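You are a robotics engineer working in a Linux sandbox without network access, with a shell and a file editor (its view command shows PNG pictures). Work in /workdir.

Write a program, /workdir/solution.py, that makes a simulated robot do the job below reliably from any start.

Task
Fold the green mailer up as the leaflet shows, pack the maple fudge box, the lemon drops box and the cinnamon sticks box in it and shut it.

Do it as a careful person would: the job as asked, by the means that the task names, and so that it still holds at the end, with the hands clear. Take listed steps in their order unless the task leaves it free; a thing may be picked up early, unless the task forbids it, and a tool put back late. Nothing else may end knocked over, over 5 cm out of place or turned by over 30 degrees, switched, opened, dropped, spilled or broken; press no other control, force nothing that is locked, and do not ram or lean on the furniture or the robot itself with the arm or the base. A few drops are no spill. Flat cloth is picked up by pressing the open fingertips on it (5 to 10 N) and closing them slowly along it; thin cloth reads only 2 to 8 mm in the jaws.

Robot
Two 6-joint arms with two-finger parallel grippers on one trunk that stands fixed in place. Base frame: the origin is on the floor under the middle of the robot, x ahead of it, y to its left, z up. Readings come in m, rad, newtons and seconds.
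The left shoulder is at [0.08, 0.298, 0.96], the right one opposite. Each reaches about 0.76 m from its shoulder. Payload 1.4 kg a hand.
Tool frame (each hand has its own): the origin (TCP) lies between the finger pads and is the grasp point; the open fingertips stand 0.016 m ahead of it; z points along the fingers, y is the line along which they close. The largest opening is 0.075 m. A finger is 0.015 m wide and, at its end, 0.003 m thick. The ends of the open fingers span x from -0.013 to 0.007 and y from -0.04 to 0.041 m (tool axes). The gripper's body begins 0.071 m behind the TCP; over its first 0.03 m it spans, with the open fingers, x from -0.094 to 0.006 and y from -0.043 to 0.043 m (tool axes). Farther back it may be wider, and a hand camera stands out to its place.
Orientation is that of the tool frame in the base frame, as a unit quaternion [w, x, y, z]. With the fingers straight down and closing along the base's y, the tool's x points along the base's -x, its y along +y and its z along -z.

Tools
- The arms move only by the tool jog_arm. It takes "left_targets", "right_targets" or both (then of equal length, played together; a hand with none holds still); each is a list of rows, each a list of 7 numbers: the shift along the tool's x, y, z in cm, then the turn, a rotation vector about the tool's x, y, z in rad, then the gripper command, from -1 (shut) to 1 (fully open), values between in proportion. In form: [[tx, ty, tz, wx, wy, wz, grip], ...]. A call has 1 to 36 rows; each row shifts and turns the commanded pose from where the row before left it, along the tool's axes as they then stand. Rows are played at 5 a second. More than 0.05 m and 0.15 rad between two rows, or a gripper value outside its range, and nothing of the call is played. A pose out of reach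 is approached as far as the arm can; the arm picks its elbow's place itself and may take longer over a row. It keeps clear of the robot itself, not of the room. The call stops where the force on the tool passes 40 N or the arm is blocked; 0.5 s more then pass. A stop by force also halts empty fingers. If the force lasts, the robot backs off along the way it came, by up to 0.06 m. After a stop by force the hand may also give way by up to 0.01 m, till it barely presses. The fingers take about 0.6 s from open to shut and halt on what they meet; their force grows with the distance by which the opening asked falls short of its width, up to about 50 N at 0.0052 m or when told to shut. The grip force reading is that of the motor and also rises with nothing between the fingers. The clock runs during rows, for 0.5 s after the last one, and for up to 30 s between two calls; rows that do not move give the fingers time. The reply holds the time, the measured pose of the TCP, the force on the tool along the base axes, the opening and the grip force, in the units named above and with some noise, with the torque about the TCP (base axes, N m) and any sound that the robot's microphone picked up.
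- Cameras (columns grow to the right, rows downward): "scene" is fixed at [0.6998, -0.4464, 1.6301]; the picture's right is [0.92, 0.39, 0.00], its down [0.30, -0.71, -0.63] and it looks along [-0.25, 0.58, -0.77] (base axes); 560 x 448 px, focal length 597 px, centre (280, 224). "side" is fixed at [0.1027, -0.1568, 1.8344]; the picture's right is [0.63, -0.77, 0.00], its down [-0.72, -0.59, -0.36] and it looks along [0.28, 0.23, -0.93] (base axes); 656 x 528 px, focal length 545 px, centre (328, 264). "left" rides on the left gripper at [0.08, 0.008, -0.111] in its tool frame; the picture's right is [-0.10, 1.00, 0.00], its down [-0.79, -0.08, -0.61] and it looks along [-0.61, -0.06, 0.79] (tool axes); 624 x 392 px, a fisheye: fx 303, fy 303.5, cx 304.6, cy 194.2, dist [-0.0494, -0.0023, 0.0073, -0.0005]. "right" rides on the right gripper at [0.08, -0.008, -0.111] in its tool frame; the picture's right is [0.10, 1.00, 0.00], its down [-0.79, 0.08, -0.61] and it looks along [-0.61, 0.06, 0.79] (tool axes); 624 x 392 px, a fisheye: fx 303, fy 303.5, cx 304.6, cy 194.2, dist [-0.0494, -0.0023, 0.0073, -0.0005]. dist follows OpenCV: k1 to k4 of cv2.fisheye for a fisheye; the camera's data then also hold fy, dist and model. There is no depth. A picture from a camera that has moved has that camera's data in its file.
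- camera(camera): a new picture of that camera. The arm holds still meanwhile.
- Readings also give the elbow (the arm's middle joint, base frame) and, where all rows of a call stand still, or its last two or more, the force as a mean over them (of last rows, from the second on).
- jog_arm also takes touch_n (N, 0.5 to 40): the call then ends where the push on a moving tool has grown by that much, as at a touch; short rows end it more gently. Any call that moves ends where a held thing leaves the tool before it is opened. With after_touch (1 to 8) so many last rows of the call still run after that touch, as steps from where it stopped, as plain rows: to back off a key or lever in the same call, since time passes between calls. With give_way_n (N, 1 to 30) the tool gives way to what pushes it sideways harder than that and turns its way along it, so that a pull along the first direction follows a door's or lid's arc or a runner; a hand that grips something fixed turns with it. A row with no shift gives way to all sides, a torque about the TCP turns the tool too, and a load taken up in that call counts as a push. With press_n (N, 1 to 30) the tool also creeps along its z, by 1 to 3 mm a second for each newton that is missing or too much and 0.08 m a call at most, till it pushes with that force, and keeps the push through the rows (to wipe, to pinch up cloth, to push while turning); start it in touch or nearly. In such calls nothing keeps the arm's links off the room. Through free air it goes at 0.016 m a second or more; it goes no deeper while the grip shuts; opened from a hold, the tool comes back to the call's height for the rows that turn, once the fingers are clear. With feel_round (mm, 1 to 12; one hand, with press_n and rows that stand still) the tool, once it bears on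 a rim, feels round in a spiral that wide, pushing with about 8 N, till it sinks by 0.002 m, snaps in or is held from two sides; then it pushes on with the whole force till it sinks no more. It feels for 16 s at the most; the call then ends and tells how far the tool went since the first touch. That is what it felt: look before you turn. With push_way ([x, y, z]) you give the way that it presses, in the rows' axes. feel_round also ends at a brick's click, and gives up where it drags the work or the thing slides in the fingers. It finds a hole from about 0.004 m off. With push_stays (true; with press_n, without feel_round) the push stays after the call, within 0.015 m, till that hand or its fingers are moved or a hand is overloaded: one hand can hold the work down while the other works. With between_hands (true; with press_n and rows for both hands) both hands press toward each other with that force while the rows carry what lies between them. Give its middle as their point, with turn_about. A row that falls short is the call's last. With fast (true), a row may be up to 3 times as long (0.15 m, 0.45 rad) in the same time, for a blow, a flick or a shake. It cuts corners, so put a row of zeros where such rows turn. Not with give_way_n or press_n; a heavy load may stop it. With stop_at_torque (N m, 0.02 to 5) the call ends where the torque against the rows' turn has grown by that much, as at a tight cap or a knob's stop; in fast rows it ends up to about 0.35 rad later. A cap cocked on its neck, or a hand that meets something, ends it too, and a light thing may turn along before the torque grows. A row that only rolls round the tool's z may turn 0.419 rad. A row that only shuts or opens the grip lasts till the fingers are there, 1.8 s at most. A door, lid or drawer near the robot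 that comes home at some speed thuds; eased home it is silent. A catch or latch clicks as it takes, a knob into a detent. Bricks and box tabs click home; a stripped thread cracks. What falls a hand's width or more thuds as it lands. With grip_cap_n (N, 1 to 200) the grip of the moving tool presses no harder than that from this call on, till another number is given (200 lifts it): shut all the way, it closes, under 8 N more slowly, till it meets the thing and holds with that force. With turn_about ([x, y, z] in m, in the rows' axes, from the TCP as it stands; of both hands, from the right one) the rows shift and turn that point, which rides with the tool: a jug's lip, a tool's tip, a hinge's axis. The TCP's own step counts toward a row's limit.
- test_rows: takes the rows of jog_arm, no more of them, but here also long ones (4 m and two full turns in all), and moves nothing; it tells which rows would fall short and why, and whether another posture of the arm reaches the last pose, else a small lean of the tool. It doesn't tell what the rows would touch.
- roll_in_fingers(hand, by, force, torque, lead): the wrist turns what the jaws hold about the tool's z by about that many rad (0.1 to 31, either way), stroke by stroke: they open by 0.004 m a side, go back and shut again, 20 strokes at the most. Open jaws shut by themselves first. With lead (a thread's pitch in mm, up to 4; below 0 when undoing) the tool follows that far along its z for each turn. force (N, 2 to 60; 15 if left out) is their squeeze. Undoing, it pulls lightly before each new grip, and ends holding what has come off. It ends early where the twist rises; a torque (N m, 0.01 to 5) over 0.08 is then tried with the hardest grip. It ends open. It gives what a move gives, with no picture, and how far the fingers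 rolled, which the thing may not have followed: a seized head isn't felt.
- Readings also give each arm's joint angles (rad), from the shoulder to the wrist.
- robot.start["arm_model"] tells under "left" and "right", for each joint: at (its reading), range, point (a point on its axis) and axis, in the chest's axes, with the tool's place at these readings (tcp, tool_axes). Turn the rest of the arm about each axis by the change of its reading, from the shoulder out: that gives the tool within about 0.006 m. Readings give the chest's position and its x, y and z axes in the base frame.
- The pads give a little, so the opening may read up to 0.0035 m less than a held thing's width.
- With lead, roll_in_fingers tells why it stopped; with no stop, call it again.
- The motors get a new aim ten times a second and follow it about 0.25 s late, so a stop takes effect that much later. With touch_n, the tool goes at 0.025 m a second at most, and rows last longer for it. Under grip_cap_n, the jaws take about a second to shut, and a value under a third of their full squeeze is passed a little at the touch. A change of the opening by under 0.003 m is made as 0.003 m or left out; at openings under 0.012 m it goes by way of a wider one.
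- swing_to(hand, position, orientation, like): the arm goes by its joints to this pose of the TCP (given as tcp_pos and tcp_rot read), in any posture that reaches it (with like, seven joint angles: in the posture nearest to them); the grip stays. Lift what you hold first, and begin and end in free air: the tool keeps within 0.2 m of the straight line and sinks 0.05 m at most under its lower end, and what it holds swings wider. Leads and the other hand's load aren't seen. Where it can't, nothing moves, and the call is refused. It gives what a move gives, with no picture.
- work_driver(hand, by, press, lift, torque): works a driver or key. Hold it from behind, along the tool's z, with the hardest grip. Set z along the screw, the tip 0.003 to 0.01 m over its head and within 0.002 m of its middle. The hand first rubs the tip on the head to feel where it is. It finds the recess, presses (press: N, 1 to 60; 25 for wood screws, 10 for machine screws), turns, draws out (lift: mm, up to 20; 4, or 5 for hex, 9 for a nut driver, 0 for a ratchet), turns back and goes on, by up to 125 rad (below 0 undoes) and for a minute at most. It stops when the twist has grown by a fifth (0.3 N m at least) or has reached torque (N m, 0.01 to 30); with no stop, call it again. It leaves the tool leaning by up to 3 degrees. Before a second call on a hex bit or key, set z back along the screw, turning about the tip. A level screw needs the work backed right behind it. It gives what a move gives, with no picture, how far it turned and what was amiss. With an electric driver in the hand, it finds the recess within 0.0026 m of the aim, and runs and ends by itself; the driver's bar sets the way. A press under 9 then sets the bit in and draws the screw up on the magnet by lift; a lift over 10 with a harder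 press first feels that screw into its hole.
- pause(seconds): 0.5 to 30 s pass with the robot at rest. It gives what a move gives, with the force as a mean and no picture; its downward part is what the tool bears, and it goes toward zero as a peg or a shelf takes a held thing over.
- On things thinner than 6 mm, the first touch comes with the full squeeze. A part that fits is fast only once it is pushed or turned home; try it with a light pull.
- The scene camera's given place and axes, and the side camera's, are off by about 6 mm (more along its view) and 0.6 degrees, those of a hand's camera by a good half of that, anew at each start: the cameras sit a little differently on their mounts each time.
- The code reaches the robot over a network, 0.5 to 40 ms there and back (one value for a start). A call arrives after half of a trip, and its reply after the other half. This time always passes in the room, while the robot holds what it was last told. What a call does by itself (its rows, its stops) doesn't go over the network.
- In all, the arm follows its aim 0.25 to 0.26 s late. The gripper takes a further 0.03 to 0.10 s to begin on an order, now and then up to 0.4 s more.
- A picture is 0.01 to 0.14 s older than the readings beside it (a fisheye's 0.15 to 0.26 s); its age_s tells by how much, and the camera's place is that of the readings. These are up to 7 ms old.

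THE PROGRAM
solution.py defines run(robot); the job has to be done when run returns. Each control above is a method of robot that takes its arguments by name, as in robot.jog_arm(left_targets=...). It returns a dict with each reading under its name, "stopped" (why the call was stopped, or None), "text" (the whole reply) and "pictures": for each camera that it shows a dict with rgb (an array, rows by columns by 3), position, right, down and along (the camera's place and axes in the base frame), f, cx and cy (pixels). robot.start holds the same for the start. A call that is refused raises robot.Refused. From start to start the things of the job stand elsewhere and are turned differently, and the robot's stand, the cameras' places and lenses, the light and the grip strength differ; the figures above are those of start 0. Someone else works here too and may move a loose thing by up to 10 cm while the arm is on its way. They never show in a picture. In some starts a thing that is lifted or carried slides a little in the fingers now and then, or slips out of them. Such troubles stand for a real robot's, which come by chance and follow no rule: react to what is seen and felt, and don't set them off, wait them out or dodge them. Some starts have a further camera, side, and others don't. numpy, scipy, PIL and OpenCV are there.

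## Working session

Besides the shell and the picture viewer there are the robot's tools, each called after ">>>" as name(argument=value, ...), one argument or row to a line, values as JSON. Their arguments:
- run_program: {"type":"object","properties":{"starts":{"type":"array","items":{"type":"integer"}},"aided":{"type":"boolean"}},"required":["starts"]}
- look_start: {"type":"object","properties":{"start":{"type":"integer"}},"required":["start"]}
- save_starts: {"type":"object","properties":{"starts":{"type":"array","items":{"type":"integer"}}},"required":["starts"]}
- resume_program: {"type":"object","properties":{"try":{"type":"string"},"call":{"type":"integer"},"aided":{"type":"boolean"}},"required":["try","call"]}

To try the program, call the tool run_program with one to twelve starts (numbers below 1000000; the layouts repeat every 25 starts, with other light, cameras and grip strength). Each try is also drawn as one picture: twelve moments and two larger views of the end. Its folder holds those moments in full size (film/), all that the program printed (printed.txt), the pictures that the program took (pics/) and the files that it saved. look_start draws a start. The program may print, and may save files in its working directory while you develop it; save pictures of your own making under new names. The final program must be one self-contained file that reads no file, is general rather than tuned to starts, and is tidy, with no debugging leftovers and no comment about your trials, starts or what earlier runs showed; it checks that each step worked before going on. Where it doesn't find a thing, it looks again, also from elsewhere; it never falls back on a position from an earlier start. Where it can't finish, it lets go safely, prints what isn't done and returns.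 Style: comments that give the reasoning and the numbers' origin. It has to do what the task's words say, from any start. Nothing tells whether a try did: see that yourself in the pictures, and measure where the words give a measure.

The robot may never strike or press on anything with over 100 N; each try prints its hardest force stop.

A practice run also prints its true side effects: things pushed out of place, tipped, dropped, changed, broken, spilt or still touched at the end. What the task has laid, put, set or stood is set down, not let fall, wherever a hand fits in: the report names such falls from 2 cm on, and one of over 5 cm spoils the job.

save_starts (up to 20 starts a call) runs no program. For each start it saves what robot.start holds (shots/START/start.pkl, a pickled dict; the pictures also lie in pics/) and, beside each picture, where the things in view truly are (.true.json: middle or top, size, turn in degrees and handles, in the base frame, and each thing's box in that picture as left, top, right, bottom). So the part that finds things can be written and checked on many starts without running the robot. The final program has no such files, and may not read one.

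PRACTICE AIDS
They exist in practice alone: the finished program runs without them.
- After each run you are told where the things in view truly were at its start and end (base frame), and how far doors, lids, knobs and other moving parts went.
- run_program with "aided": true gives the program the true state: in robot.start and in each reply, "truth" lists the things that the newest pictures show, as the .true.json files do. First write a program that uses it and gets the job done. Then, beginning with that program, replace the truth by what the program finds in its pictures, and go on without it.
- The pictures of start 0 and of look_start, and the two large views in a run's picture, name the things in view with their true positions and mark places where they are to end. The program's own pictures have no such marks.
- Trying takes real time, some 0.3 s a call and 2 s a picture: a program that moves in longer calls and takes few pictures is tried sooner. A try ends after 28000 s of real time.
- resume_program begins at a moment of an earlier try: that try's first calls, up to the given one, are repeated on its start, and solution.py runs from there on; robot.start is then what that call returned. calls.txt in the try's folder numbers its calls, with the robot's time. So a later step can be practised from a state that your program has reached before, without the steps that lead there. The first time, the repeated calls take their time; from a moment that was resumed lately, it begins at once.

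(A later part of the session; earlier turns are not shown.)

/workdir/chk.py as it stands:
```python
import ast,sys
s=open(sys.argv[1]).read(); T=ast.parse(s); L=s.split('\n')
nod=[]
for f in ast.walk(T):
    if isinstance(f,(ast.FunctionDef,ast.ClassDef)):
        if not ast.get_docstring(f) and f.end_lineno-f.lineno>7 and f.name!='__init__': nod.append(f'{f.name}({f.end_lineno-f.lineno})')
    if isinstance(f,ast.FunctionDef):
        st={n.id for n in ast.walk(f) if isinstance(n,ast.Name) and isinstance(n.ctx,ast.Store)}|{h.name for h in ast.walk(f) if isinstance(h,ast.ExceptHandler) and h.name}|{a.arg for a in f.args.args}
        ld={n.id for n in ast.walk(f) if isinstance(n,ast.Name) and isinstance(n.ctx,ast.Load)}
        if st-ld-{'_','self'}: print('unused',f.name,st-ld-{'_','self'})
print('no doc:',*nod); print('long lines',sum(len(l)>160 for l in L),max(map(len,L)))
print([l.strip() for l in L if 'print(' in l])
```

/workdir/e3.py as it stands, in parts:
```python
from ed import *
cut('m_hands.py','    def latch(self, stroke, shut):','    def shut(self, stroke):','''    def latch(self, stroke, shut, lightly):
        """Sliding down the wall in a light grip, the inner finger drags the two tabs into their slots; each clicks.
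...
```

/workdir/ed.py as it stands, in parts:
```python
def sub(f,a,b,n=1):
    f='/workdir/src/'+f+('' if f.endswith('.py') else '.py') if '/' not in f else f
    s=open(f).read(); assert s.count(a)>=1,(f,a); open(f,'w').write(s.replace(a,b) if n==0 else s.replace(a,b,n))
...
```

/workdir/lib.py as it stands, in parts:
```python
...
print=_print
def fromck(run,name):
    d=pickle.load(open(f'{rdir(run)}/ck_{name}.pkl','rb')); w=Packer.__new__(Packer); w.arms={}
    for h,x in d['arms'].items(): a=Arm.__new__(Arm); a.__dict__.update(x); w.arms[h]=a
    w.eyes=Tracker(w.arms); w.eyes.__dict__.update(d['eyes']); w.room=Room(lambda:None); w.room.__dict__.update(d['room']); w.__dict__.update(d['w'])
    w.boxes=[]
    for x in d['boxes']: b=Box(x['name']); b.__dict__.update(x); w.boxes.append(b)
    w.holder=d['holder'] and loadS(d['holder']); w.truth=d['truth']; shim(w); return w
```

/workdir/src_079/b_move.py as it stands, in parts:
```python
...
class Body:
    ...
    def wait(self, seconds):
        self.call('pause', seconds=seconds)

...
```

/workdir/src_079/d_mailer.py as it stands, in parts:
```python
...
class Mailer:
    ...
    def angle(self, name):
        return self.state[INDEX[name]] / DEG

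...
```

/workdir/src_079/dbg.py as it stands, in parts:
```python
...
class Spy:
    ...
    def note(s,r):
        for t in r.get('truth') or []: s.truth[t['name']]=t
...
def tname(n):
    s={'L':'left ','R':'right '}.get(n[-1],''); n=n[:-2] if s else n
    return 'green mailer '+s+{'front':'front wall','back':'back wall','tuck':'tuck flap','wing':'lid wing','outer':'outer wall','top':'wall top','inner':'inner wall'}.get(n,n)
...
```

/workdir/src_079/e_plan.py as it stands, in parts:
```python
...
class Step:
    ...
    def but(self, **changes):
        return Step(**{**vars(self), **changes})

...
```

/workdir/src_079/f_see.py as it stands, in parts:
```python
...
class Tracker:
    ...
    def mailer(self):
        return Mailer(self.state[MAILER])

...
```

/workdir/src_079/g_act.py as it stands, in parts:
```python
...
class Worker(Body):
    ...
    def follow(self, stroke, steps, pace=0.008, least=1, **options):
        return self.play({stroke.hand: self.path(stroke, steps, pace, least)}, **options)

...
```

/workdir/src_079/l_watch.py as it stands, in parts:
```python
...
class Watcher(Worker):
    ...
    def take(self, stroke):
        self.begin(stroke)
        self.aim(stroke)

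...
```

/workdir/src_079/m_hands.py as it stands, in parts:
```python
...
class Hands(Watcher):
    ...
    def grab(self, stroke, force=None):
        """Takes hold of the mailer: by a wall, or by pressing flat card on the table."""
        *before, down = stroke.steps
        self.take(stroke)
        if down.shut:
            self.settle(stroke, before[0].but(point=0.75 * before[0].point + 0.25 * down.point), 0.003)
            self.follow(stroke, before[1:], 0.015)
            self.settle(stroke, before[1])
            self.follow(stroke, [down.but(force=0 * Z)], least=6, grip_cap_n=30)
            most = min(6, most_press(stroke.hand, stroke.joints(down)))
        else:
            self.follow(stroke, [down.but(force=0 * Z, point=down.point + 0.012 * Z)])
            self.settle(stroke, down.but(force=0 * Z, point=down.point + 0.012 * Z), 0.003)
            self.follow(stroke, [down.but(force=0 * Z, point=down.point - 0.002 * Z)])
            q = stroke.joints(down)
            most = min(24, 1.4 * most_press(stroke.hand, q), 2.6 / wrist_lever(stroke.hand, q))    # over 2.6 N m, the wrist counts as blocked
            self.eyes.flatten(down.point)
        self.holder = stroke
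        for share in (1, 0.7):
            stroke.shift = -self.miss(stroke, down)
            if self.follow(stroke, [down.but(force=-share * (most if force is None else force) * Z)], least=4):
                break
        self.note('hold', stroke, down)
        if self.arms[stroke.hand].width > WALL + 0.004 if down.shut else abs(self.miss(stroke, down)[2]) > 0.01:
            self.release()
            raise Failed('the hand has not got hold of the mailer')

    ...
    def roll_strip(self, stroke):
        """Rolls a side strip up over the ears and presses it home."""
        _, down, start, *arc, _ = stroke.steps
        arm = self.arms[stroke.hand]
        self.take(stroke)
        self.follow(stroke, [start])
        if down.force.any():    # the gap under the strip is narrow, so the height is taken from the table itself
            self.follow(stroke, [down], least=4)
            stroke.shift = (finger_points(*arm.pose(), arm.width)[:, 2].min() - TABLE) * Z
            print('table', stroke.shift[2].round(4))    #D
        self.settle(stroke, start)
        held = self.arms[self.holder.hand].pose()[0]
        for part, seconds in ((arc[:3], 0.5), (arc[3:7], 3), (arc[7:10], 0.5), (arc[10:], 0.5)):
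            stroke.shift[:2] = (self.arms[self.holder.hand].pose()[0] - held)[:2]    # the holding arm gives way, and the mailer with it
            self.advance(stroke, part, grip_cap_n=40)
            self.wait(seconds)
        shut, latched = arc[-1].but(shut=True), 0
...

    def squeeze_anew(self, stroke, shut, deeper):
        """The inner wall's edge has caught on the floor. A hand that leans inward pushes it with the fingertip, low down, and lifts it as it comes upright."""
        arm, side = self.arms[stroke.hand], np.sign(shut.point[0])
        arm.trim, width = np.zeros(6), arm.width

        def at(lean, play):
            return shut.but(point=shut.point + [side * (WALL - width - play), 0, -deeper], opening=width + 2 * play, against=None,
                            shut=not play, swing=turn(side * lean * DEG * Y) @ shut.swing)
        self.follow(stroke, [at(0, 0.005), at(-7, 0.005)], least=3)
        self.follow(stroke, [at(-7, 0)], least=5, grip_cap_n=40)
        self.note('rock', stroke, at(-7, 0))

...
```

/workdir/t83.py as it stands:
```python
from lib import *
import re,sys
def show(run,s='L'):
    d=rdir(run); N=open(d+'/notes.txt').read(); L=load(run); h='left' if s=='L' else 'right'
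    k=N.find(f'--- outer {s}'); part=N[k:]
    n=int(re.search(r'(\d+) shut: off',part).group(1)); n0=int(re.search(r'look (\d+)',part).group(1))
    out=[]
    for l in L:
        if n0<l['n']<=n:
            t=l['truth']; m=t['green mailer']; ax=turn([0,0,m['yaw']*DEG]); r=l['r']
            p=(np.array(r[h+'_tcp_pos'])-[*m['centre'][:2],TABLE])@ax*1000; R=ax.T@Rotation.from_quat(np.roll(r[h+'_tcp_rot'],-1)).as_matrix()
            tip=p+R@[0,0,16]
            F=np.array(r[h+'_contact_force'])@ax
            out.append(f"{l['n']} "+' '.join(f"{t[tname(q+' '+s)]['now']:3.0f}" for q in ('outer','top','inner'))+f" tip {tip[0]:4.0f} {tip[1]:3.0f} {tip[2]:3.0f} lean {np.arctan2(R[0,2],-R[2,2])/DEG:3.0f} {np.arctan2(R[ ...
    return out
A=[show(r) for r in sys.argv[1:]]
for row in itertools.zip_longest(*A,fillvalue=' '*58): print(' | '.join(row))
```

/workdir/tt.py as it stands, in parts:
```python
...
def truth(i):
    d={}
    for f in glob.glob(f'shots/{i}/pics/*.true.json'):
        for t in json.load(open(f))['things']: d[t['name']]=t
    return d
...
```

```bash
cd /workdir && sed -n 1,75p src/h_jobs.py; grep -n "^class Step" -A130 src/e_plan.py
```

```text
# ------------------------------------------------------- the folding strokes
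# A crease keeps two thirds of what it was bent beyond 16 degrees, once it has been held
# there for a few seconds (a line fitted to peak and rest angles). So a wall that is to stand
# upright is folded nearly flat. Spots on a panel are given in mm, as on the flat blank.
def kept(peak):
    return 0.665 * (peak - 16)


SHUT_TIP = TIP * Z
PINCH_ROLL, OVER_ROLL = 50, 46    # as far as the hand can roll before it meets the table, open and shut
PINCH_PRESS = 18    # N; the fingertip on the crease must not slide while the other one pulls with 9 N


def from_upright(options):
    return np.arccos(np.clip(-options[:, 2, 2], -1, 1)) / DEG


def finger_tips(options, way):
    """Tool points on the tip of that finger which lies in a given direction."""
    return np.sign(options[:, :, 1] @ way)[:, None] * Y + TIP * Z


def lowest_corner(options):
    return 0.005 * np.clip(-20 * options[:, 2, :1], -1, 1) * X


def pinch_jobs(m, name, spots, touch, over=False):
    """One fingertip stands on a crease, the other takes the panel's edge; the hand then rolls about the crease."""
    way, hinge = PANELS[name].way, PANELS[name].axis
    options = turn(-hinge * 2.3 * DEG) @ family(way, (-8, 0, 8), [0])    # the outer tip is lower by the card's thickness
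    tips = finger_tips(options, -way) + lowest_corner(options)
    jobs = []
    for x, y in spots:
        anchor = m.at(x, y, 3)
        steps = [Step(anchor, 0.068, m.bent({name: a}), touch, swing=turn(hinge * a * DEG), force=-force * Z)
                 for a, force in ((0, PINCH_PRESS), (PINCH_ROLL / 2, 11), (PINCH_ROLL, 10))]
        if over:    # the panel ends between the shut jaws, and is folded on from there
            steps += [Step(anchor - 0.002 * way, CARD, m.bent({name: 90 + OVER_ROLL}), touch, swing=turn(hinge * OVER_ROLL * DEG), force=-8 * Z),
                      Step(anchor - 0.006 * way, 0.04, m.bent({name: 80}), touch, back=0.085)]
        else:
            steps += [Step(anchor + 0.03 * Z - 0.02 * way, FULL_OPEN, m.bent({name: kept(PINCH_ROLL)}), swing=steps[-1].swing)]
        jobs.append(Job([Step(anchor + 0.025 * Z, FULL_OPEN, m), *steps], options, tips, 0.0003 * np.abs(options[:, :, 2] @ hinge) / DEG))
    return jobs


LEVEL_TIPS = np.concatenate([family(turn(a * DEG * Z) @ X, range(-40, 41, 10), [0]) for a in range(0, 180, 15)])


def press_jobs(m, spots, hover=50):
    """Both fingertips press a flat part of the card on the table."""
    flat = [name for name in PANELS if m.face(name)[2] > 0.99 and m.on(name, *1000 * PANELS[name].middle)[2] < TABLE + 0.008]
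    return [Job([Step(m.at(x, y, hover), 0.07, m), Step(m.at(x, y, 3), 0.07, m, (*flat, 'table'), force=-18 * Z)],
                LEVEL_TIPS, SHUT_TIP + lowest_corner(LEVEL_TIPS), 0.00005 * from_upright(LEVEL_TIPS)) for x, y in spots]


def hold_jobs(m, s):
    """The far end of a side strip is out of the other hand's way. On a tipped blank, it stands high."""
    return press_jobs(m.bent({'inner L': 0, 'inner R': 0, 'top L': 0, 'top R': 0}), [(s * 200, 0), (s * 190, 15)], 80)


def pushing(m, name, x, y, opening=0.0, touch=(), **more):
    """The fingertip on a panel's outer face, but never in the table."""
    point = np.maximum(m.on(name, x, y, -1.5), [-9, -9, TABLE + 0.006])
    return Step(point, opening, m, (name, 'table', *touch), (PANELS[name], *m.frames[name]), **more)


def gripping(m, name, x, y, opening=CARD, **more):
    """The jaws on both faces of a panel; the options are given as on the flat blank."""
    return Step(m.on(name, x, y), opening, m, (name,), swing=m.frames[name][0], shut=opening == CARD, **more)


def back_jobs(m, peak):
    """The lid covers the back wall from behind, so a wing serves as the handle that swings both over."""
175:class Step:
176-    """One waypoint of a stroke: where a point of the tool is to be, for an orientation yet to be chosen.
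177-
178-    A tool point's y counts in half openings, so that it rides on a finger. With against, the
179-    fingers stand back from the point as far as their shape needs to just touch that panel.
180-    """
181-
182-    def __init__(self, point, opening, mailer, touch=(), against=None, swing=np.eye(3),
183-                 force=0 * Z, torque=0 * Z, shut=False, back=0.0, aside=0 * Z):
184-        self.point, self.opening, self.mailer, self.touch, self.against = point, opening, mailer, touch, against
185-        self.swing, self.force, self.torque, self.shut, self.back, self.aside = swing, force, torque, shut, back, aside
186-
187-    def but(self, **changes):
188-        return Step(**{**vars(self), **changes})
189-
190-    def pose(self, R, tip):
191-        R = self.swing @ R
192-        p = self.point - (R @ (tip * [1, self.opening / 2, 1])[..., None])[..., 0]
193-        if self.against is None:
194-            return p - self.back * R[..., 2] + self.aside, R
195-        panel, axes, origin = self.against
196-        away = unit(np.maximum(-axes[:, 2], [-1, -1, 0]) + 1e-6 * axes @ panel.way)
197-        walls, limits = np.vstack([panel.normals, -Z]), np.r_[panel.limits, CARD / 2]
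198-        rate, shift = walls @ (away @ axes) + 1e-9, 0
199-        for side in (1, -1) if self.opening < 0.005 else (tip[..., 1, None, None],):
200-            points = p[..., None, :] + (FINGER_EDGES + self.opening / 2 * Y) * (X + side * Y + Z) @ np.swapaxes(R, -1, -2)
201-            ends = (limits - (points - origin) @ axes @ walls.T) / rate
202-            leave, enter = ends[..., rate > 0].min(-1), ends[..., rate < 0].max(-1, initial=-1)
203-            shift = np.maximum(shift, np.where(enter < leave, leave, 0).max(-1))
204-        return p + shift[..., None] * away - self.back * R[..., 2] + self.aside, R
205-
206-
207-class Job:
208-    """A stroke in the mailer's own frame, with those hand orientations that fit the mailer's shape."""
209-
210-    def __init__(self, steps, options, tips, cost=0, tip_first=()):
211-        tips, cost = np.broadcast_to(tips, (len(options), 3)), cost + np.zeros(len(options))
212-        for step in tip_first:    # here the fingertip itself should push, not the finger's side
213-            p, R = step.pose(options, tips)
214-            cost = cost + 0.5 * np.linalg.norm(p + (R @ (tips * [1, step.opening / 2, 1])[..., None])[..., 0] - step.point, axis=1)
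215-        alive, spare = np.flatnonzero(cost < 0.012), np.full(len(options), ROOMY)
216-        for step in steps[::-1]:
217-            if len(alive):
218-                spare[alive] = np.minimum(spare[alive], hand_room(*step.pose(options[alive], tips[alive]), step.opening, step.mailer, step.touch))
219-                alive = alive[spare[alive] > -0.003]
220-        alive = alive[spare[alive] > min(0, spare[alive].max(initial=-1) - 0.002)]    # if none is clear of the card, it may be grazed
221-        self.kept, self.offered = alive, len(options)
222-        self.steps, self.options, self.tips, self.cost, self.spare = steps, options[alive], tips[alive], cost[alive], spare[alive]
223-        self.poses = [step.pose(self.options, self.tips) for step in steps]
224-
225-    @functools.cached_property
226-    def swept(self):
227-        """Points 0.008 m apart on the way of the card's moving edges."""
228-        states = [step.mailer.state for step in self.steps if step.mailer]
229-        way = [state for a, b in zip(states, states[1:]) for state in np.linspace(a, b, 2 + int(np.abs(b - a).max() / 0.08))]
230-        rims = np.array([Mailer(state).rims() for state in way] or [np.zeros((0, 3))])
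231-        points = rims[:, np.linalg.norm(rims - rims[0], axis=2).max(0) > 0.01].reshape(-1, 3)
232-        return points[np.unique(np.round(points / 0.008), axis=0, return_index=True)[1]]
233-
234-    def rank(self, room, hand, places, rest=None, care=0.0):
235-        """For each place of the mailer and each orientation: the spare room less the cost, or -1 where it does not fit.
236-
237-        With care, the arm's room counts for more than that of the fingers, which is the same at all places."""
238-        if places.ndim > 1 and len(places) > 1 and len(places) * len(self.spare) > 20000:    # in parts, to save memory
239-            return np.vstack([self.rank(room, hand, part, rest, care) for part in np.array_split(places, 2)])
240-        shape = places.shape[:-1] + self.spare.shape
241-        at, k = (index.ravel() for index in np.indices((places.size // 3, len(self.spare))))
242-        places, spare, score = places.reshape(-1, 3)[at], np.full(len(k), ROOMY), np.full(len(k), -1.0)
243-        alive = np.arange(len(k))
244-        for thorough, (step, (p, R)) in itertools.product((False, True), list(zip(self.steps, self.poses))):
245-            if len(alive):
246-                q = inverse(hand, *to_room(places[alive], p[k[alive]], R[k[alive]]))
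247-                left = np.minimum(0.12 * (joint_room(q) - 0.03), 0.04 * (q[:, 2] - 0.55)) + room.daring    # a bent elbow aims better
248-                if thorough:
249-                    left = np.minimum(left, room.clearance(hand, q, step.opening, rest, step.mailer, places[alive], 0.02))
250-                if thorough and step.force.any():    # a push is asked for as a pose beyond the true one, and the trunk's guard goes by that
251-                    aim = np.clip(q + step.force[2] * jacobian(hand, q)[:, 2] / STIFFNESS, Q_LOW + 0.2, Q_HIGH - 0.2)
252-                    left = np.minimum(left, room.bare().clearance(hand, aim, step.opening, guard=0.02, table=0))
253-                if step.force.any():    # fingers press only where the table is
254-                    for side in (-0.5, 0.5):
255-                        tip = step.point + side * step.opening * R[k[alive], :, 1] * (self.tips[k[alive], 1:2] == 0)
256-                        left = np.minimum(left, room.inland(to_room(places[alive], tip)) - 0.008)
257-                spare[alive] = np.minimum(spare[alive], left)
258-                alive = alive[spare[alive] > 0]
259-        _, first, same = np.unique(at[alive], return_index=True, return_inverse=True)
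260-        spare[alive] = np.minimum(spare[alive], room.least_gap(places[alive[first]], self.swept)[same] - 0.004 + 3 * room.daring)    # card may brush things
261-        alive = alive[spare[alive] > 0]
262-        score[alive] = np.minimum(spare[alive], self.spare[k[alive]]) - self.cost[k[alive]] - care * (ROOMY - spare[alive])
263-        return score.reshape(shape)
264-
265-
266-def offered_ranks(job, room, hand, places):
267-    """A job's ranks in the order of the orientations that it was offered."""
268-    score = np.full(places.shape[:-1] + (job.offered,), -1.0)
269-    score[..., job.kept] = job.rank(room, hand, places)
270-    return score
271-
272-
273-class Stroke:
274-    """A job, with the hand and the orientation chosen for it."""
275-
276-    def __init__(self, job, hand, k, score, place):
277-        self.job, self.hand, self.score, self.place = job, hand, score, place
278-        self.steps, self.R, self.tip = job.steps, job.options[k], job.tips[k]
279-        self.shift = np.zeros(3)    # corrects for where the arm was found to be
280-        self.press = PINCH_PRESS    # the most that a pinch may press with
281-
282-    def pose(self, step):
283-        return to_room(self.place, *step.pose(self.R, self.tip))
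284-
285-    def joints(self, step):
286-        return inverse(self.hand, *self.pose(step))
287-
288-    def shift_load(self, by):
289-        """The tool point is the middle of a box: moves it along that box, as far as the hand then stays clear of the card."""
290-        tips, options = self.tip + np.linspace(by, 0, 9)[:, None] * self.R[0], np.tile(self.R, (9, 1, 1))
291-        spare = np.min([hand_room(*step.pose(options, tips), step.opening, step.mailer, step.touch) for step in self.steps], 0)
292-        self.tip = tips[np.argmax(spare > min(spare[-1], 0) - 0.003)]
293-
294-    def bulk(self, places=None):
295-        """What the other arm has to keep clear of meanwhile, also where the stroke takes the mailer along."""
296-        card = to_room(self.place, self.job.swept[::5])
297-        parts = [arm_bulk(self.hand, inverse(self.hand, *to_room(place, *step.pose(self.R, self.tip))), step.opening)
298-                 for place in ([self.place] if places is None else places) for step in self.steps] + [(card, np.full(len(card), -0.012))]
299-        return np.vstack([centres for centres, _ in parts]), np.concatenate([radii for _, radii in parts])
300-
301-
302-def best_strokes(room, jobs, hand, place, rest=None, count=1):
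303-    found = []
304-    for job in jobs:
305-        score = job.rank(room, hand, place, rest)
```

```bash
cd /workdir && sed -i 's/^for _,r in sorted.*/import collections; print(sorted(collections.Counter((r[8],int(r.split("init")[1].split()[0])) for _,r in rows).items()))/' t84.py && python t84.py; grep -n "def flatten" -A22 src/f_see.py; grep -n "def expect" -A14 src/f_see.py; grep -n "hold:" runs/079_start102/notes.txt | cut -c1-150 | head; grep -n "^---" runs/079_start102/notes.txt | head -20; python - <<'E'
from lib import *
w=fromck('79:102','A9'); print(w.mailer.angle('inner L'),w.mailer.angle('top L'))
for r in ('79:104','79:127','79:109','79:143','79:140','79:132','79:124'):
    w=fromck(r,'A9'); v=fromck(r,'B2'); print(r,round(w.mailer.angle('inner L')+w.mailer.angle('top L'),1),w.truth[tname('inner L')]['now'],round(v.mailer.angle('inner R')+v.mailer.angle('top R'),1),v.truth[tname('inner R')]['now'])
E
```

```text
[(('L', 10), 1), (('L', 11), 3), (('L', 12), 10), (('L', 13), 26), (('L', 14), 4), (('L', 20), 1), (('R', 8), 17), (('R', 9), 5), (('R', 10), 1), (('R', 11), 2), (('R', 12), 16), (('R', 13), 2)]
328:    def flatten(self, point):
329-        """Fingertips press on the blank, and on the inner wall that may lie there."""
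330-        name = 'inner ' + 'LR'[int(point[0] > 0)]
331-        self.pressed = {name: min(self.mailer.angle(name), 10)} if abs(point[0]) > 0.17 else {}    # what such a crease springs back to
332-        self.expect(dict.fromkeys(self.pressed, 0), 1)
333-        self.rest(True)
334-
335-    def unflatten(self):
336-        self.expect(self.pressed, 4)
337-        self.rest(False)
338-
339-    def stir(self, names):
340-        """Work on some creases may have shifted the mailer, and moved the others within their friction."""
341-        self.loosen(0.003, 1)
342-        near = [PANELS[name].parent for name in names] + [name for name in CREASES if PANELS[name].parent in names]
343-        for name in CREASES:
344-            self.spread[INDEX[name], INDEX[name]] += (DEG * (0.5 if name.startswith('top') else 4 if name in near else 1)) ** 2
345-
346-    def fork(self):
347-        twin = copy.copy(self)
348-        twin.state, twin.spread = self.state.copy(), self.spread.copy()
349-        return twin
350-
297:    def expect(self, angles, size):
298-        for name, angle in angles.items():
299-            self.reset(INDEX[name], angle * DEG, size * DEG)
300-
301-    def loosen(self, shift, angle):
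302-        """The mailer may have slid by so many metres and turned by so many degrees."""
303-        for k, size in ((0, shift), (1, shift), (5, angle * DEG)):
304-            self.spread[k, k] += size ** 2
305-
306-    def moved_to(self, place):
307-        for k, value, size in zip((0, 1, 5), place, (0.008, 0.008, 0.07)):
308-            self.reset(k, value, size)
309-
310-    def rest(self, held):
311-        """With its back wall only a little up, the free blank tips over until its heavier lid lies on the table."""
14:  42 hold: off [3 1 1] w 69.9 F [0 4 9]  moved [13 1 -1]
16:  49 hold: off [2 -1 0] w 70.0 F [0 4 8]  moved [12 1 -1]
25:  65 hold: off [-1 2 -1] w 69.9 F [-1 0 9]  moved [12 -4 -1]
27:  72 hold: off [1 -3 0] w 69.9 F [0 1 9]  moved [12 -4 -1]
94:  192 hold: off [-1 2 -3] w 2.4 F [4 -2 6] front=91 moved [10 -4 1]
100:  213 hold: off [-1 1 -1] w 2.4 F [1 0 3] front=91 moved [1 14 1]
137:  279 hold: off [-2 -3 -2] w 69.7 F [-4 1 24] innerL=16 moved [5 10 -1]
153:  332 hold: off [3 -2 -3] w 69.4 F [0 0 26] innerL~20 topR=-6 innerR=7 moved [5 12 -1]
181:  419 hold: off [0 0 -1] w 2.4 F [-1 -1 5] Ft [-1 -3 0] topR~-2 innerR~12 moved [5 13 -1]
185:  435 hold: off [4 -5 -3] w 69.5 F [0 2 24] topR=-4 innerR=4 moved [4 12 -1]
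31:--- front pinch_ear left 4
46:--- front raise_front left 2
75:--- inner R pinch left 12
106:--- inner L pinch left 12
121:--- back pinch_ear left 9
138:--- back swing right 10
154:--- back swing_over left 8
168:--- front push_over left 5
186:--- back ear L push left 2
202:--- front ear L push left -1
218:--- back nudge left 12
227:--- front nudge left 10
243:--- outer L roll_strip left 7
291:--- outer L roll_strip left 8
328:--- outer L roll_strip left 8
365:--- outer L roll_strip left 6
402:--- outer L roll_strip left 8
439:--- outer L roll_strip left 11
455:--- outer L roll_strip left 9
494:--- outer L roll_strip left 8
19.06783288621578 1.7132795259888018
79:104 12.2 12.8 12.4 12.3
79:127 13.4 12.9 12.5 11.5
79:109 13.3 12.6 7.2 8.1
79:143 10.0 10.7 12.3 12.2
79:140 12.7 12.4 13.5 12.6
79:132 12.3 13.3 10.5 9.7
79:124 11.4 13.1 12.8 11.9
```

```bash
cd /workdir && python - <<'E'
from ed import *
sub('m_hands.py','''        if down.force.any():    # the gap under the strip is narrow, so the height is taken from the table itself
            self.follow(stroke, [down], least=4)
''','''        if down.force.any():    # the gap under the strip is narrow, so the height is taken from the table itself
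            self.follow(stroke, [down], least=4)
''',1)
sub('m_hands.py','''        self.take(stroke)
        self.follow(stroke, [start])
        if down.force.any():''','''        self.take(stroke)
        if down.force.any() and self.mailer.angle('inner ' + 'LR'[int(down.point[0] > 0)]) > 15:
            self.press_flat(stroke)
        self.follow(stroke, [start])
        if down.force.any():''',1)
sub('m_hands.py','''    def squeeze_anew(self''','''    def press_flat(self, stroke):
        """A pinch leaves the inner wall at 22 degrees, a press at 12. From the former, its crease would take all of the roll's bending."""
        above, down = (step.but(point=step.point * [225 / 256, 1, 1]) for step in stroke.steps[:2])    # 0.015 m within its edge
        self.follow(stroke, [above, down, down], least=2)
        self.wait(4)
        self.note('flat', stroke, down)
        self.follow(stroke, [above, stroke.steps[0]])

    def squeeze_anew(self''',1)
E
sh mkt.sh Ar 79:102/A9; cat mkt.sh
```

```text
079_start102 CKPT A9 call 540 clock 833.1 wall 809
# usage: mkt.sh UNTIL [run:start/ckpt ...]
cd /workdir; (cat x_run.py; echo "def main(w): whole(w,'$1')") > x_t.py; shift; sh mk.sh x_t.py "$@"
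```

>>> resume_program(
  try="079_start102",
  call=540,
  aided=true,
)

```text
start 102: the program ran to its end; ended at 980 s after 99 calls; force stops 0; side effects: none; picture: runs/080_start102/film.png
truly, at the start (base frame, m): green mailer middle [0.242, 0.213, 0.751], turned -25.0 degrees; maple fudge box middle [0.44, -0.098, 0.774], turned -45.0 degrees; green mailer inside top [0.244, 0.216, 0.753], turned -25.0 degrees; lemon drops box middle [0.502, -0.035, 0.774], turned -45.0 degrees; cinnamon sticks box middle [0.564, 0.027, 0.774], turned -45.0 degrees; green mailer right back ear middle [0.385, 0.245, 0.751], turned to 0.0 degrees (shut 90.0, open 0.0); green mailer back wall middle [0.281, 0.296, 0.751], turned to -0.0 degrees (shut 90.0, open 0.0); green mailer right outer wall middle [0.359, 0.158, 0.751], turned to -0.0 degrees (shut 90.0, open 0.0); green mailer right wall top middle [0.394, 0.141, 0.751], turned to 0.0 degrees (shut 90.0, open 0.0); green mailer right lid wing middle [0.418, 0.331, 0.751], turned to 0.0 degrees (shut 90.0, open 0.0); green mailer lid middle [0.32, 0.378, 0.751], turned to -0.0 degrees (shut 90.0, open 0.0); green mailer right inner wall middle [0.429, 0.125, 0.751], turned to 0.0 degrees (shut 90.0, open 0.0); green mailer right front ear middle [0.308, 0.081, 0.751], turned to -0.0 degrees (shut 90.0, open 0.0); green mailer front wall middle [0.203, 0.13, 0.751], turned to 0.0 degrees (shut 90.0, open 0.0); green mailer left back ear middle [0.177, 0.344, 0.751], turned to 0.0 degrees (shut 90.0, open 0.0); green mailer left outer wall middle [0.125, 0.267, 0.751], turned to -0.0 degrees (shut 90.0, open 0.0)
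truly, at the end (base frame, m): green mailer middle [0.327, 0.251, 0.751], turned -79.0 degrees; maple fudge box middle [0.44, -0.098, 0.774], turned -45.0 degrees; green mailer inside top [0.33, 0.252, 0.753], turned -79.0 degrees; lemon drops box middle [0.502, -0.035, 0.774], turned -45.0 degrees; cinnamon sticks box middle [0.564, 0.027, 0.774], turned -45.0 degrees; green mailer left lid wing middle [0.393, 0.375, 0.868], turned to 1.2 degrees (shut 90.0, open 0.0); green mailer left wall top middle [0.309, 0.34, 0.823], turned to 79.9 degrees (shut 90.0, open 0.0); green mailer left front ear middle [0.278, 0.334, 0.786], turned to 89.5 degrees (shut 90.0, open 0.0); green mailer left outer wall middle [0.308, 0.343, 0.787], turned to 89.7 degrees (shut 90.0, open 0.0); green mailer left inner wall middle [0.31, 0.336, 0.789], turned to 99.5 degrees (shut 90.0, open 0.0); green mailer tuck flap middle [0.463, 0.278, 0.939], turned to 0.2 degrees (shut 90.0, open 0.0); green mailer lid middle [0.415, 0.269, 0.868], turned to -32.2 degrees (shut 90.0, open 0.0); green mailer front wall middle [0.271, 0.24, 0.787], turned to 89.4 degrees (shut 90.0, open 0.0); green mailer back wall middle [0.383, 0.263, 0.787], turned to 87.8 degrees (shut 90.0, open 0.0); mailer leaflet middle [0.553, 0.485, 0.883], turned -44.0 degrees; green mailer right lid wing middle [0.437, 0.163, 0.866], turned to -4.1 degrees (shut 90.0, open 0.0)
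truly, parts that move: green mailer right back ear turns from 90 (shut) to 0 (open) degrees: 0 at the start, -76.3 to 6.4 on the way, -41.2 at the end; green mailer back wall turns from 90 (shut) to 0 (open) degrees: -0 at the start, -0.6 to 91.9 on the way, 87.8 at the end; green mailer right outer wall turns from 90 (shut) to 0 (open) degrees: -0 at the start, -3.6 to 2.6 on the way, 0.1 at the end; green mailer right wall top turns from 90 (shut) to 0 (open) degrees: 0 at the start, -5.7 to 4.6 on the way, -1.6 at the end; green mailer right lid wing turns from 90 (shut) to 0 (open) degrees: 0 at the start, -25.1 to 35.3 on the way, -4.1 at the end; green mailer lid turns from 90 (shut) to 0 (open) degrees: -0 at the start, -67.7 to 39.3 on the way, -32.2 at the end; green mailer right inner wall turns from 90 (shut) to 0 (open) degrees: 0 at the start, -0.2 to 50.5 on the way, 12 at the end; green mailer right front ear turns from 90 (shut) to 0 (open) degrees: -0 at the start, -65.9 to 4.9 on the way, -34.4 at the end
calls 639 wall 700 cpu 7
```

```bash
cd /workdir; cut -c1-200 runs/080_start102/notes.txt | tail -22; python t83.py 80:102 | awk 'NR%3==1'
```

```text
  592 arc: off [3 2 3] F [-6 2 1] beL=86 outerL=55 topL=10 innerL=44 outerR=0 moved [9 9 -1]
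  596 arc: off [1 1 2] F [-3 5 0] Ft [0 0 -3] feL=89 beL=89 outerL=86 topL=8 innerL=40 moved [9 9 -1]
  601 arc: off [-2 0 2] F [3 -3 -1] Ft [-4 2 -1] beL=87 outerL=67 topL=3 innerL=29 moved [9 9 -1]
  605 arc: off [1 0 3] F [4 -3 0] Ft [-6 3 -1] feL=86 beL=84 outerL=45 topL=1 innerL=25 moved [9 9 -1]
  607 arc: off [1 0 3] F [-1 -1 3]  moved [9 9 -1]
  610 arc: off [-2 2 0] w 29.8 F [-5 2 0] back~87 feL=88 beL=86 outerL=65 moved [9 9 -1]
  612 arc: off [-3 3 1] w 60.4 F [-4 3 0] Ft [-1 2 -3] beL=89 outerL=83 moved [9 9 -1]
  614 arc: off [-5 1 2] w 74.8 F [-5 4 0] Ft [0 1 -4] feL=90 outerL=90 topL=9 innerL=37 moved [9 9 -1]
  615 arc: off [-7 1 3] w 74.6 F [-4 4 4] Ft [2 0 -5] topL=22 innerL=48 moved [9 9 -1]
  617 arc: off [4 -1 2] w 75.0 F [-2 0 4] Ft [0 -1 -5] topL=50 moved [9 9 -1]
  619 arc: off [4 -1 2] w 75.0 F [-1 0 4] Ft [-2 -1 -5] topL=71 moved [9 9 -1]
  620 arc: off [2 -2 2] w 59.8 F [-1 0 4] Ft [-1 -1 -4] outerL=88 topL=87 moved [9 9 -1]
  621 arc: off [10 -1 2] w 47.9 F [0 0 4] Ft [-2 -2 -3] topL=92 innerL=54 outerR=-2 moved [9 9 -1]
  622 arc: off [11 1 2] w 35.9 F [5 0 2] Ft [-5 -2 -3] topL=98 innerL=59 moved [9 9 -1]
  623 arc: off [4 2 4] w 17.7 F [-1 1 -1] Ft [-2 1 -5] outerL=90 topL=82 innerL=84 outerR=1 moved [9 9 -1]
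  625 shut: off [-1 2 5] w 8.8 F [-1 -4 2] Ft [-2 1 -5] topL=70 innerL=110 moved [9 9 -1]
  627 light True g 15.0: off [-1 2 5] w 9.4 F [-2 -2 1] Ft [-2 1 -4] topL=67 innerL=113 moved [9 9 -1]
  KEY 629 heard click, click
  629 down12 clicks 2 g 18.8: off [-4 -1 0] w 10.2 F [0 -2 24] Ft [-3 4 -17] topL=80 innerL=100 moved [9 9 -1]
   636 see0 471/501 ['outer L 90'] [-12 7 1]  | 
CKPT Ar call 636 clock 967.3 wall 694
calls 639 wall 700 cpu 7
572  -2  -6   7 tip -238 -20   3 lean  40  15 w 0 F -1 11
575  -0  -2  16 tip -268 -22   5 lean  41  16 w 0 F  1  2
578   0  -1  16 tip -248 -19   7 lean  42  16 w 0 F -5 -3
581   1   5  33 tip -227 -17  27 lean  41  17 w 0 F -5 -2
584   7   7  37 tip -215 -19  46 lean  43  16 w 0 F -5 -3
587  13  11  44 tip -195 -19  76 lean  37  14 w 0 F -6 -2
590  38  12  48 tip -158 -18  98 lean  36  15 w 0 F -6 -0
593  64  10  42 tip -116 -15 116 lean  34  15 w 0 F -5  0
596  86   8  40 tip  -74 -14 116 lean  30  14 w 0 F -3  0
599  77   5  34 tip -103 -18 117 lean  33  14 w 0 F  3 -0
602  62   3  28 tip -141 -19 111 lean  37  15 w 0 F  5  0
605  45   1  25 tip -175 -19  94 lean  43  17 w 0 F  4  0
608  45   1  25 tip -166 -15  73 lean  42  17 w 0 F -2  2
611  78   2  25 tip -138 -14  89 lean  22  14 w50 F -4  0
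614  90   9  37 tip -123 -14  93 lean   4  12 w75 F -5  0
617  90  50  49 tip  -91 -16  76 lean   1  12 w75 F -2  4
620  88  87  48 tip  -86 -16  45 lean   2  12 w60 F -1  4
623  90  82  84 tip  -86 -15  43 lean  -0  12 w18 F -1 -1
```

```bash
cd /workdir && python - <<'E'
from ed import *
sub('m_hands.py','''A pinch leaves the inner wall at 22 degrees, a press at 12. From the former, its crease would take all of the roll's bending.''','''A pinch leaves the inner wall at 22 degrees, a press at 12 to 16. From the former, its crease would take the bending that the top's needs.''',1)
sub('m_hands.py','''        self.wait(4)
        self.note('flat', stroke, down)''','''        self.wait(10)
        self.note('flat', stroke, down)''',1)
E
rm -rf src_080; cp -r src src_080; python mkf.py && python chk.py solution.py; python lint.py solution.py | tail; wc solution.py; cp solution.py final_081.py; grep -n "#D\|self.note\|truth\|open(" solution.py | head
```

```text
2967 lines
no doc: cut_blank(18) rim_samples(13) Box(8) run(12) call(9) gap(9) pose(14) project(9) rays(8) look_round(8) release(8) go(10)
long lines 0 159
["print(f'While taking the camera round: {trouble}.')", "print(f'While putting the {box.name} box back: {trouble}.')", "print(f'While moving the mailer: {trouble}.')", "print(f'While looking: {trouble}.')", "print(f'While folding the {fold.name}: {trouble}.')", "print(f'While drawing the {box.name} box clear: {trouble}.')", "print(f'While packing the {box.name} box: {trouble}.')", "print(f'While taking the hands away: {trouble}.')", "print('The mailer is folded, packed and shut.')", 'print(f\'Stopped, since {trouble}. Not done: {", ".join(name for name, _ in steps)}.\')']
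unknown self attrs {'chance'}
unused globals ['Panel', 'run']
unused methods []
unused attrs []
  2966  21494 165196 solution.py
```

>>> run_program(
  starts=[112,113,114,115,116,117,118,119,120,121,122,123],
  aided=false,
)

```text
start 112: the program ran to its end; ended at 1619 s after 1203 calls; force stops 0; side effects: none; picture: runs/081_start112/film.png
truly, at the start (base frame, m): green mailer middle [0.345, 0.248, 0.751], turned -46.0 degrees; maple fudge box middle [0.581, -0.098, 0.774], turned -45.0 degrees; green mailer inside top [0.347, 0.251, 0.753], turned -46.0 degrees; lemon drops box middle [0.643, -0.035, 0.774], turned -45.0 degrees; cinnamon sticks box middle [0.706, 0.027, 0.774], turned -45.0 degrees; green mailer front wall middle [0.279, 0.184, 0.751], turned to 0.0 degrees (shut 90.0, open 0.0); green mailer right front ear middle [0.36, 0.102, 0.751], turned to -0.0 degrees (shut 90.0, open 0.0); green mailer right outer wall middle [0.435, 0.155, 0.751], turned to -0.0 degrees (shut 90.0, open 0.0); green mailer back wall middle [0.411, 0.312, 0.751], turned to -0.0 degrees (shut 90.0, open 0.0); green mailer left front ear middle [0.199, 0.267, 0.751], turned to -0.0 degrees (shut 90.0, open 0.0); green mailer right wall top middle [0.462, 0.127, 0.751], turned to 0.0 degrees (shut 90.0, open 0.0); green mailer left outer wall middle [0.255, 0.34, 0.751], turned to -0.0 degrees (shut 90.0, open 0.0); green mailer right back ear middle [0.49, 0.228, 0.751], turned to 0.0 degrees (shut 90.0, open 0.0); green mailer left back ear middle [0.329, 0.393, 0.751], turned to 0.0 degrees (shut 90.0, open 0.0); green mailer right inner wall middle [0.488, 0.1, 0.751], turned to 0.0 degrees (shut 90.0, open 0.0); green mailer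 left wall top middle [0.227, 0.368, 0.751], turned to 0.0 degrees (shut 90.0, open 0.0)
truly, at the end (base frame, m): green mailer middle [0.346, 0.205, 0.751], turned -86.0 degrees; green mailer inside top [0.35, 0.205, 0.753], turned -86.0 degrees; green mailer left wall top middle [0.341, 0.295, 0.823], turned to 80.7 degrees (shut 90.0, open 0.0); green mailer left front ear middle [0.309, 0.293, 0.786], turned to 89.5 degrees (shut 90.0, open 0.0); green mailer left outer wall middle [0.341, 0.298, 0.787], turned to 89.7 degrees (shut 90.0, open 0.0); green mailer left lid wing middle [0.343, 0.285, 0.794], turned to 93.7 degrees (shut 90.0, open 0.0); green mailer left inner wall middle [0.341, 0.291, 0.789], turned to 98.6 degrees (shut 90.0, open 0.0); green mailer lid middle [0.347, 0.205, 0.82], turned to 91.5 degrees (shut 90.0, open 0.0); green mailer front wall middle [0.289, 0.201, 0.787], turned to 89.4 degrees (shut 90.0, open 0.0); green mailer back wall middle [0.402, 0.208, 0.787], turned to 90.9 degrees (shut 90.0, open 0.0)
truly, parts that move: green mailer front wall turns from 90 (shut) to 0 (open) degrees: 0 at the start, 0 to 156.8 on the way, 89.4 at the end; green mailer right front ear turns from 90 (shut) to 0 (open) degrees: -0 at the start, -57 to 159.5 on the way, 89.5 at the end; green mailer right outer wall turns from 90 (shut) to 0 (open) degrees: -0 at the start, -4.7 to 90.4 on the way, 89.7 at the end; green mailer back wall turns from 90 (shut) to 0 (open) degrees: -0 at the start, -0.1 to 96.2 on the way, 90.9 at the end; green mailer left front ear turns from 90 (shut) to 0 (open) degrees: -0 at the start, -57 to 146.2 on the way, 89.5 at the end; green mailer right wall top turns from 90 (shut) to 0 (open) degrees: 0 at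 the start, -5.8 to 98.1 on the way, 79.6 at the end; green mailer left outer wall turns from 90 (shut) to 0 (open) degrees: -0 at the start, -1.4 to 90.4 on the way, 89.7 at the end; green mailer right back ear turns from 90 (shut) to 0 (open) degrees: 0 at the start, -71.1 to 160.6 on the way, 89.5 at the end
While packing the lemon drops box: it is not where it was.
The mailer is folded, packed and shut.

start 113: the program ran to its end; ended at 1152 s after 739 calls; force stops 1, the hardest at 40 N; side effects: none; picture: runs/081_start113/film.png
truly, at the start (base frame, m): green mailer middle [0.28, 0.19, 0.751], turned -17.0 degrees; maple fudge box middle [0.475, -0.133, 0.774], turned -45.0 degrees; green mailer inside top [0.281, 0.194, 0.753], turned -17.0 degrees; lemon drops box middle [0.537, -0.071, 0.774], turned -45.0 degrees; cinnamon sticks box middle [0.6, -0.008, 0.774], turned -45.0 degrees; green mailer back wall middle [0.307, 0.279, 0.751], turned to -0.0 degrees (shut 90.0, open 0.0); green mailer right outer wall middle [0.403, 0.153, 0.751], turned to -0.0 degrees (shut 90.0, open 0.0); green mailer right back ear middle [0.416, 0.244, 0.751], turned to 0.0 degrees (shut 90.0, open 0.0); green mailer right wall top middle [0.441, 0.142, 0.751], turned to 0.0 degrees (shut 90.0, open 0.0); green mailer front wall middle [0.253, 0.103, 0.751], turned to 0.0 degrees (shut 90.0, open 0.0); green mailer right front ear middle [0.364, 0.07, 0.751], turned to -0.0 degrees (shut 90.0, open 0.0); green mailer right inner wall middle [0.477, 0.131, 0.751], turned to 0.0 degrees (shut 90.0, open 0.0); green mailer lid middle [0.333, 0.365, 0.751], turned to -0.0 degrees (shut 90.0, open 0.0); green mailer right lid wing middle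 [0.437, 0.333, 0.751], turned to 0.0 degrees (shut 90.0, open 0.0); green mailer left back ear middle [0.196, 0.311, 0.751], turned to 0.0 degrees (shut 90.0, open 0.0); green mailer left outer wall middle [0.157, 0.228, 0.751], turned to -0.0 degrees (shut 90.0, open 0.0)
truly, at the end (base frame, m): green mailer middle [0.407, 0.144, 0.759], turned -93.0 degrees; maple fudge box middle [0.475, -0.133, 0.774], turned -45.0 degrees; green mailer inside top [0.411, 0.144, 0.761], turned -93.0 degrees; lemon drops box middle [0.537, -0.071, 0.774], turned -45.0 degrees; cinnamon sticks box middle [0.6, -0.008, 0.774], turned -45.0 degrees; green mailer left inner wall middle [0.416, 0.349, 0.759], turned to 14.4 degrees (shut 90.0, open 0.0); green mailer left lid wing middle [0.476, 0.258, 0.877], turned to -1.7 degrees (shut 90.0, open 0.0); green mailer left front ear middle [0.374, 0.24, 0.791], turned to 84.4 degrees (shut 90.0, open 0.0); green mailer left wall top middle [0.415, 0.312, 0.752], turned to -0.2 degrees (shut 90.0, open 0.0); green mailer tuck flap middle [0.474, 0.156, 0.971], turned to 0.8 degrees (shut 90.0, open 0.0); green mailer left outer wall middle [0.413, 0.273, 0.752], turned to 2.9 degrees (shut 90.0, open 0.0)
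truly, parts that move: green mailer back wall turns from 90 (shut) to 0 (open) degrees: -0 at the start, -0.7 to 92.2 on the way, 87 at the end; green mailer right outer wall turns from 90 (shut) to 0 (open) degrees: -0 at the start, -8.4 to 1.6 on the way, -4 at the end; green mailer right back ear turns from 90 (shut) to 0 (open) degrees: 0 at the start, -64 to 5.8 on the way, -33.4 at the end; green mailer right wall top turns from 90 (shut) to 0 (open) degrees: 0 at the start, -5.7 to 6.4 on the way, 1.6 at the end; green mailer front wall turns from 90 (shut) to 0 (open) degrees: 0 at the start, 0 to 158.9 on the way, 80 at the end; green mailer right front ear turns from 90 (shut) to 0 (open) degrees: -0 at the start, -65.9 to 3.3 on the way, -31.3 at the end; green mailer right inner wall turns from 90 (shut) to 0 (open) degrees: 0 at the start, 0 to 49.5 on the way, 18.2 at the end; green mailer lid turns from 90 (shut) to 0 (open) degrees: -0 at the start, -63.3 to 92.2 on the way, 0.6 at the end
While moving the mailer: the mailer is not where it was.
While looking: the mailer is not to be recognised.
While folding the front: the left arm was stopped on its way.
While looking: the mailer is not to be recognised.
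Stopped, since the mailer is not to be recognised. Not done: folding the walls, folding the right side, packing the boxes, shutting the lid.

start 114: the program ran to its end; ended at 1660 s after 1224 calls; force stops 0; side effects: none; picture: runs/081_start114/film.png
truly, at the start (base frame, m): green mailer middle [0.319, 0.226, 0.751], turned -78.0 degrees; maple fudge box middle [0.546, -0.133, 0.774], turned -45.0 degrees; green mailer inside top [0.323, 0.227, 0.753], turned -78.0 degrees; lemon drops box middle [0.608, -0.071, 0.774], turned -45.0 degrees; cinnamon sticks box middle [0.67, -0.009, 0.774], turned -45.0 degrees; green mailer right front ear middle [0.255, 0.094, 0.751], turned to -0.0 degrees (shut 90.0, open 0.0); green mailer front wall middle [0.229, 0.207, 0.751], turned to 0.0 degrees (shut 90.0, open 0.0); green mailer right outer wall middle [0.346, 0.1, 0.751], turned to -0.0 degrees (shut 90.0, open 0.0); green mailer right wall top middle [0.354, 0.062, 0.751], turned to 0.0 degrees (shut 90.0, open 0.0); green mailer right back ear middle [0.432, 0.132, 0.751], turned to 0.0 degrees (shut 90.0, open 0.0); green mailer back wall middle [0.409, 0.245, 0.751], turned to -0.0 degrees (shut 90.0, open 0.0); green mailer right inner wall middle [0.362, 0.024, 0.751], turned to 0.0 degrees (shut 90.0, open 0.0); green mailer left front ear middle [0.206, 0.32, 0.751], turned to -0.0 degrees (shut 90.0, open 0.0); green mailer left outer wall middle [0.292, 0.352, 0.751], turned to -0.0 degrees (shut 90.0, open 0.0); green mailer left back ear middle [0.383, 0.358, 0.751], turned to 0.0 degrees (shut 90.0, open 0.0); green mailer right lid wing middle [0.52, 0.158, 0.751], turned to 0.0 degrees (shut 90.0, open 0.0)
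truly, at the end (base frame, m): green mailer middle [0.292, 0.169, 0.751], turned -92.0 degrees; green mailer left wall top middle [0.294, 0.259, 0.823], turned to 79.2 degrees (shut 90.0, open 0.0); green mailer left outer wall middle [0.294, 0.263, 0.787], turned to 89.7 degrees (shut 90.0, open 0.0); green mailer left inner wall middle [0.294, 0.256, 0.789], turned to 100.1 degrees (shut 90.0, open 0.0); green mailer left lid wing middle [0.296, 0.25, 0.794], turned to 92.3 degrees (shut 90.0, open 0.0); green mailer lid middle [0.292, 0.169, 0.82], turned to 91.5 degrees (shut 90.0, open 0.0); green mailer front wall middle [0.235, 0.171, 0.787], turned to 89.4 degrees (shut 90.0, open 0.0)
truly, parts that move: green mailer right front ear turns from 90 (shut) to 0 (open) degrees: -0 at the start, -71.7 to 152.1 on the way, 89.5 at the end; green mailer front wall turns from 90 (shut) to 0 (open) degrees: 0 at the start, 0 to 160.7 on the way, 89.4 at the end; green mailer right outer wall turns from 90 (shut) to 0 (open) degrees: -0 at the start, -4.4 to 90.4 on the way, 89.7 at the end; green mailer right wall top turns from 90 (shut) to 0 (open) degrees: 0 at the start, -5.5 to 98.2 on the way, 79.8 at the end; green mailer right back ear turns from 90 (shut) to 0 (open) degrees: 0 at the start, -73.7 to 156.6 on the way, 89.5 at the end; green mailer back wall turns from 90 (shut) to 0 (open) degrees: -0 at the start, -0.2 to 106.5 on the way, 90.9 at the end; green mailer right inner wall turns from 90 (shut) to 0 (open) degrees: 0 at the start, 0 to 120.3 on the way, 99.6 at the end; green mailer left front ear turns from 90 (shut) to 0 (open) degrees: -0 at the start, -71.7 to 150.4 on the way, 89.5 at the end
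While packing the cinnamon sticks box: it is not where it was.
The mailer is folded, packed and shut.

start 115: the program ran to its end; ended at 1563 s after 1118 calls; force stops 0; side effects: none; picture: runs/081_start115/film.png
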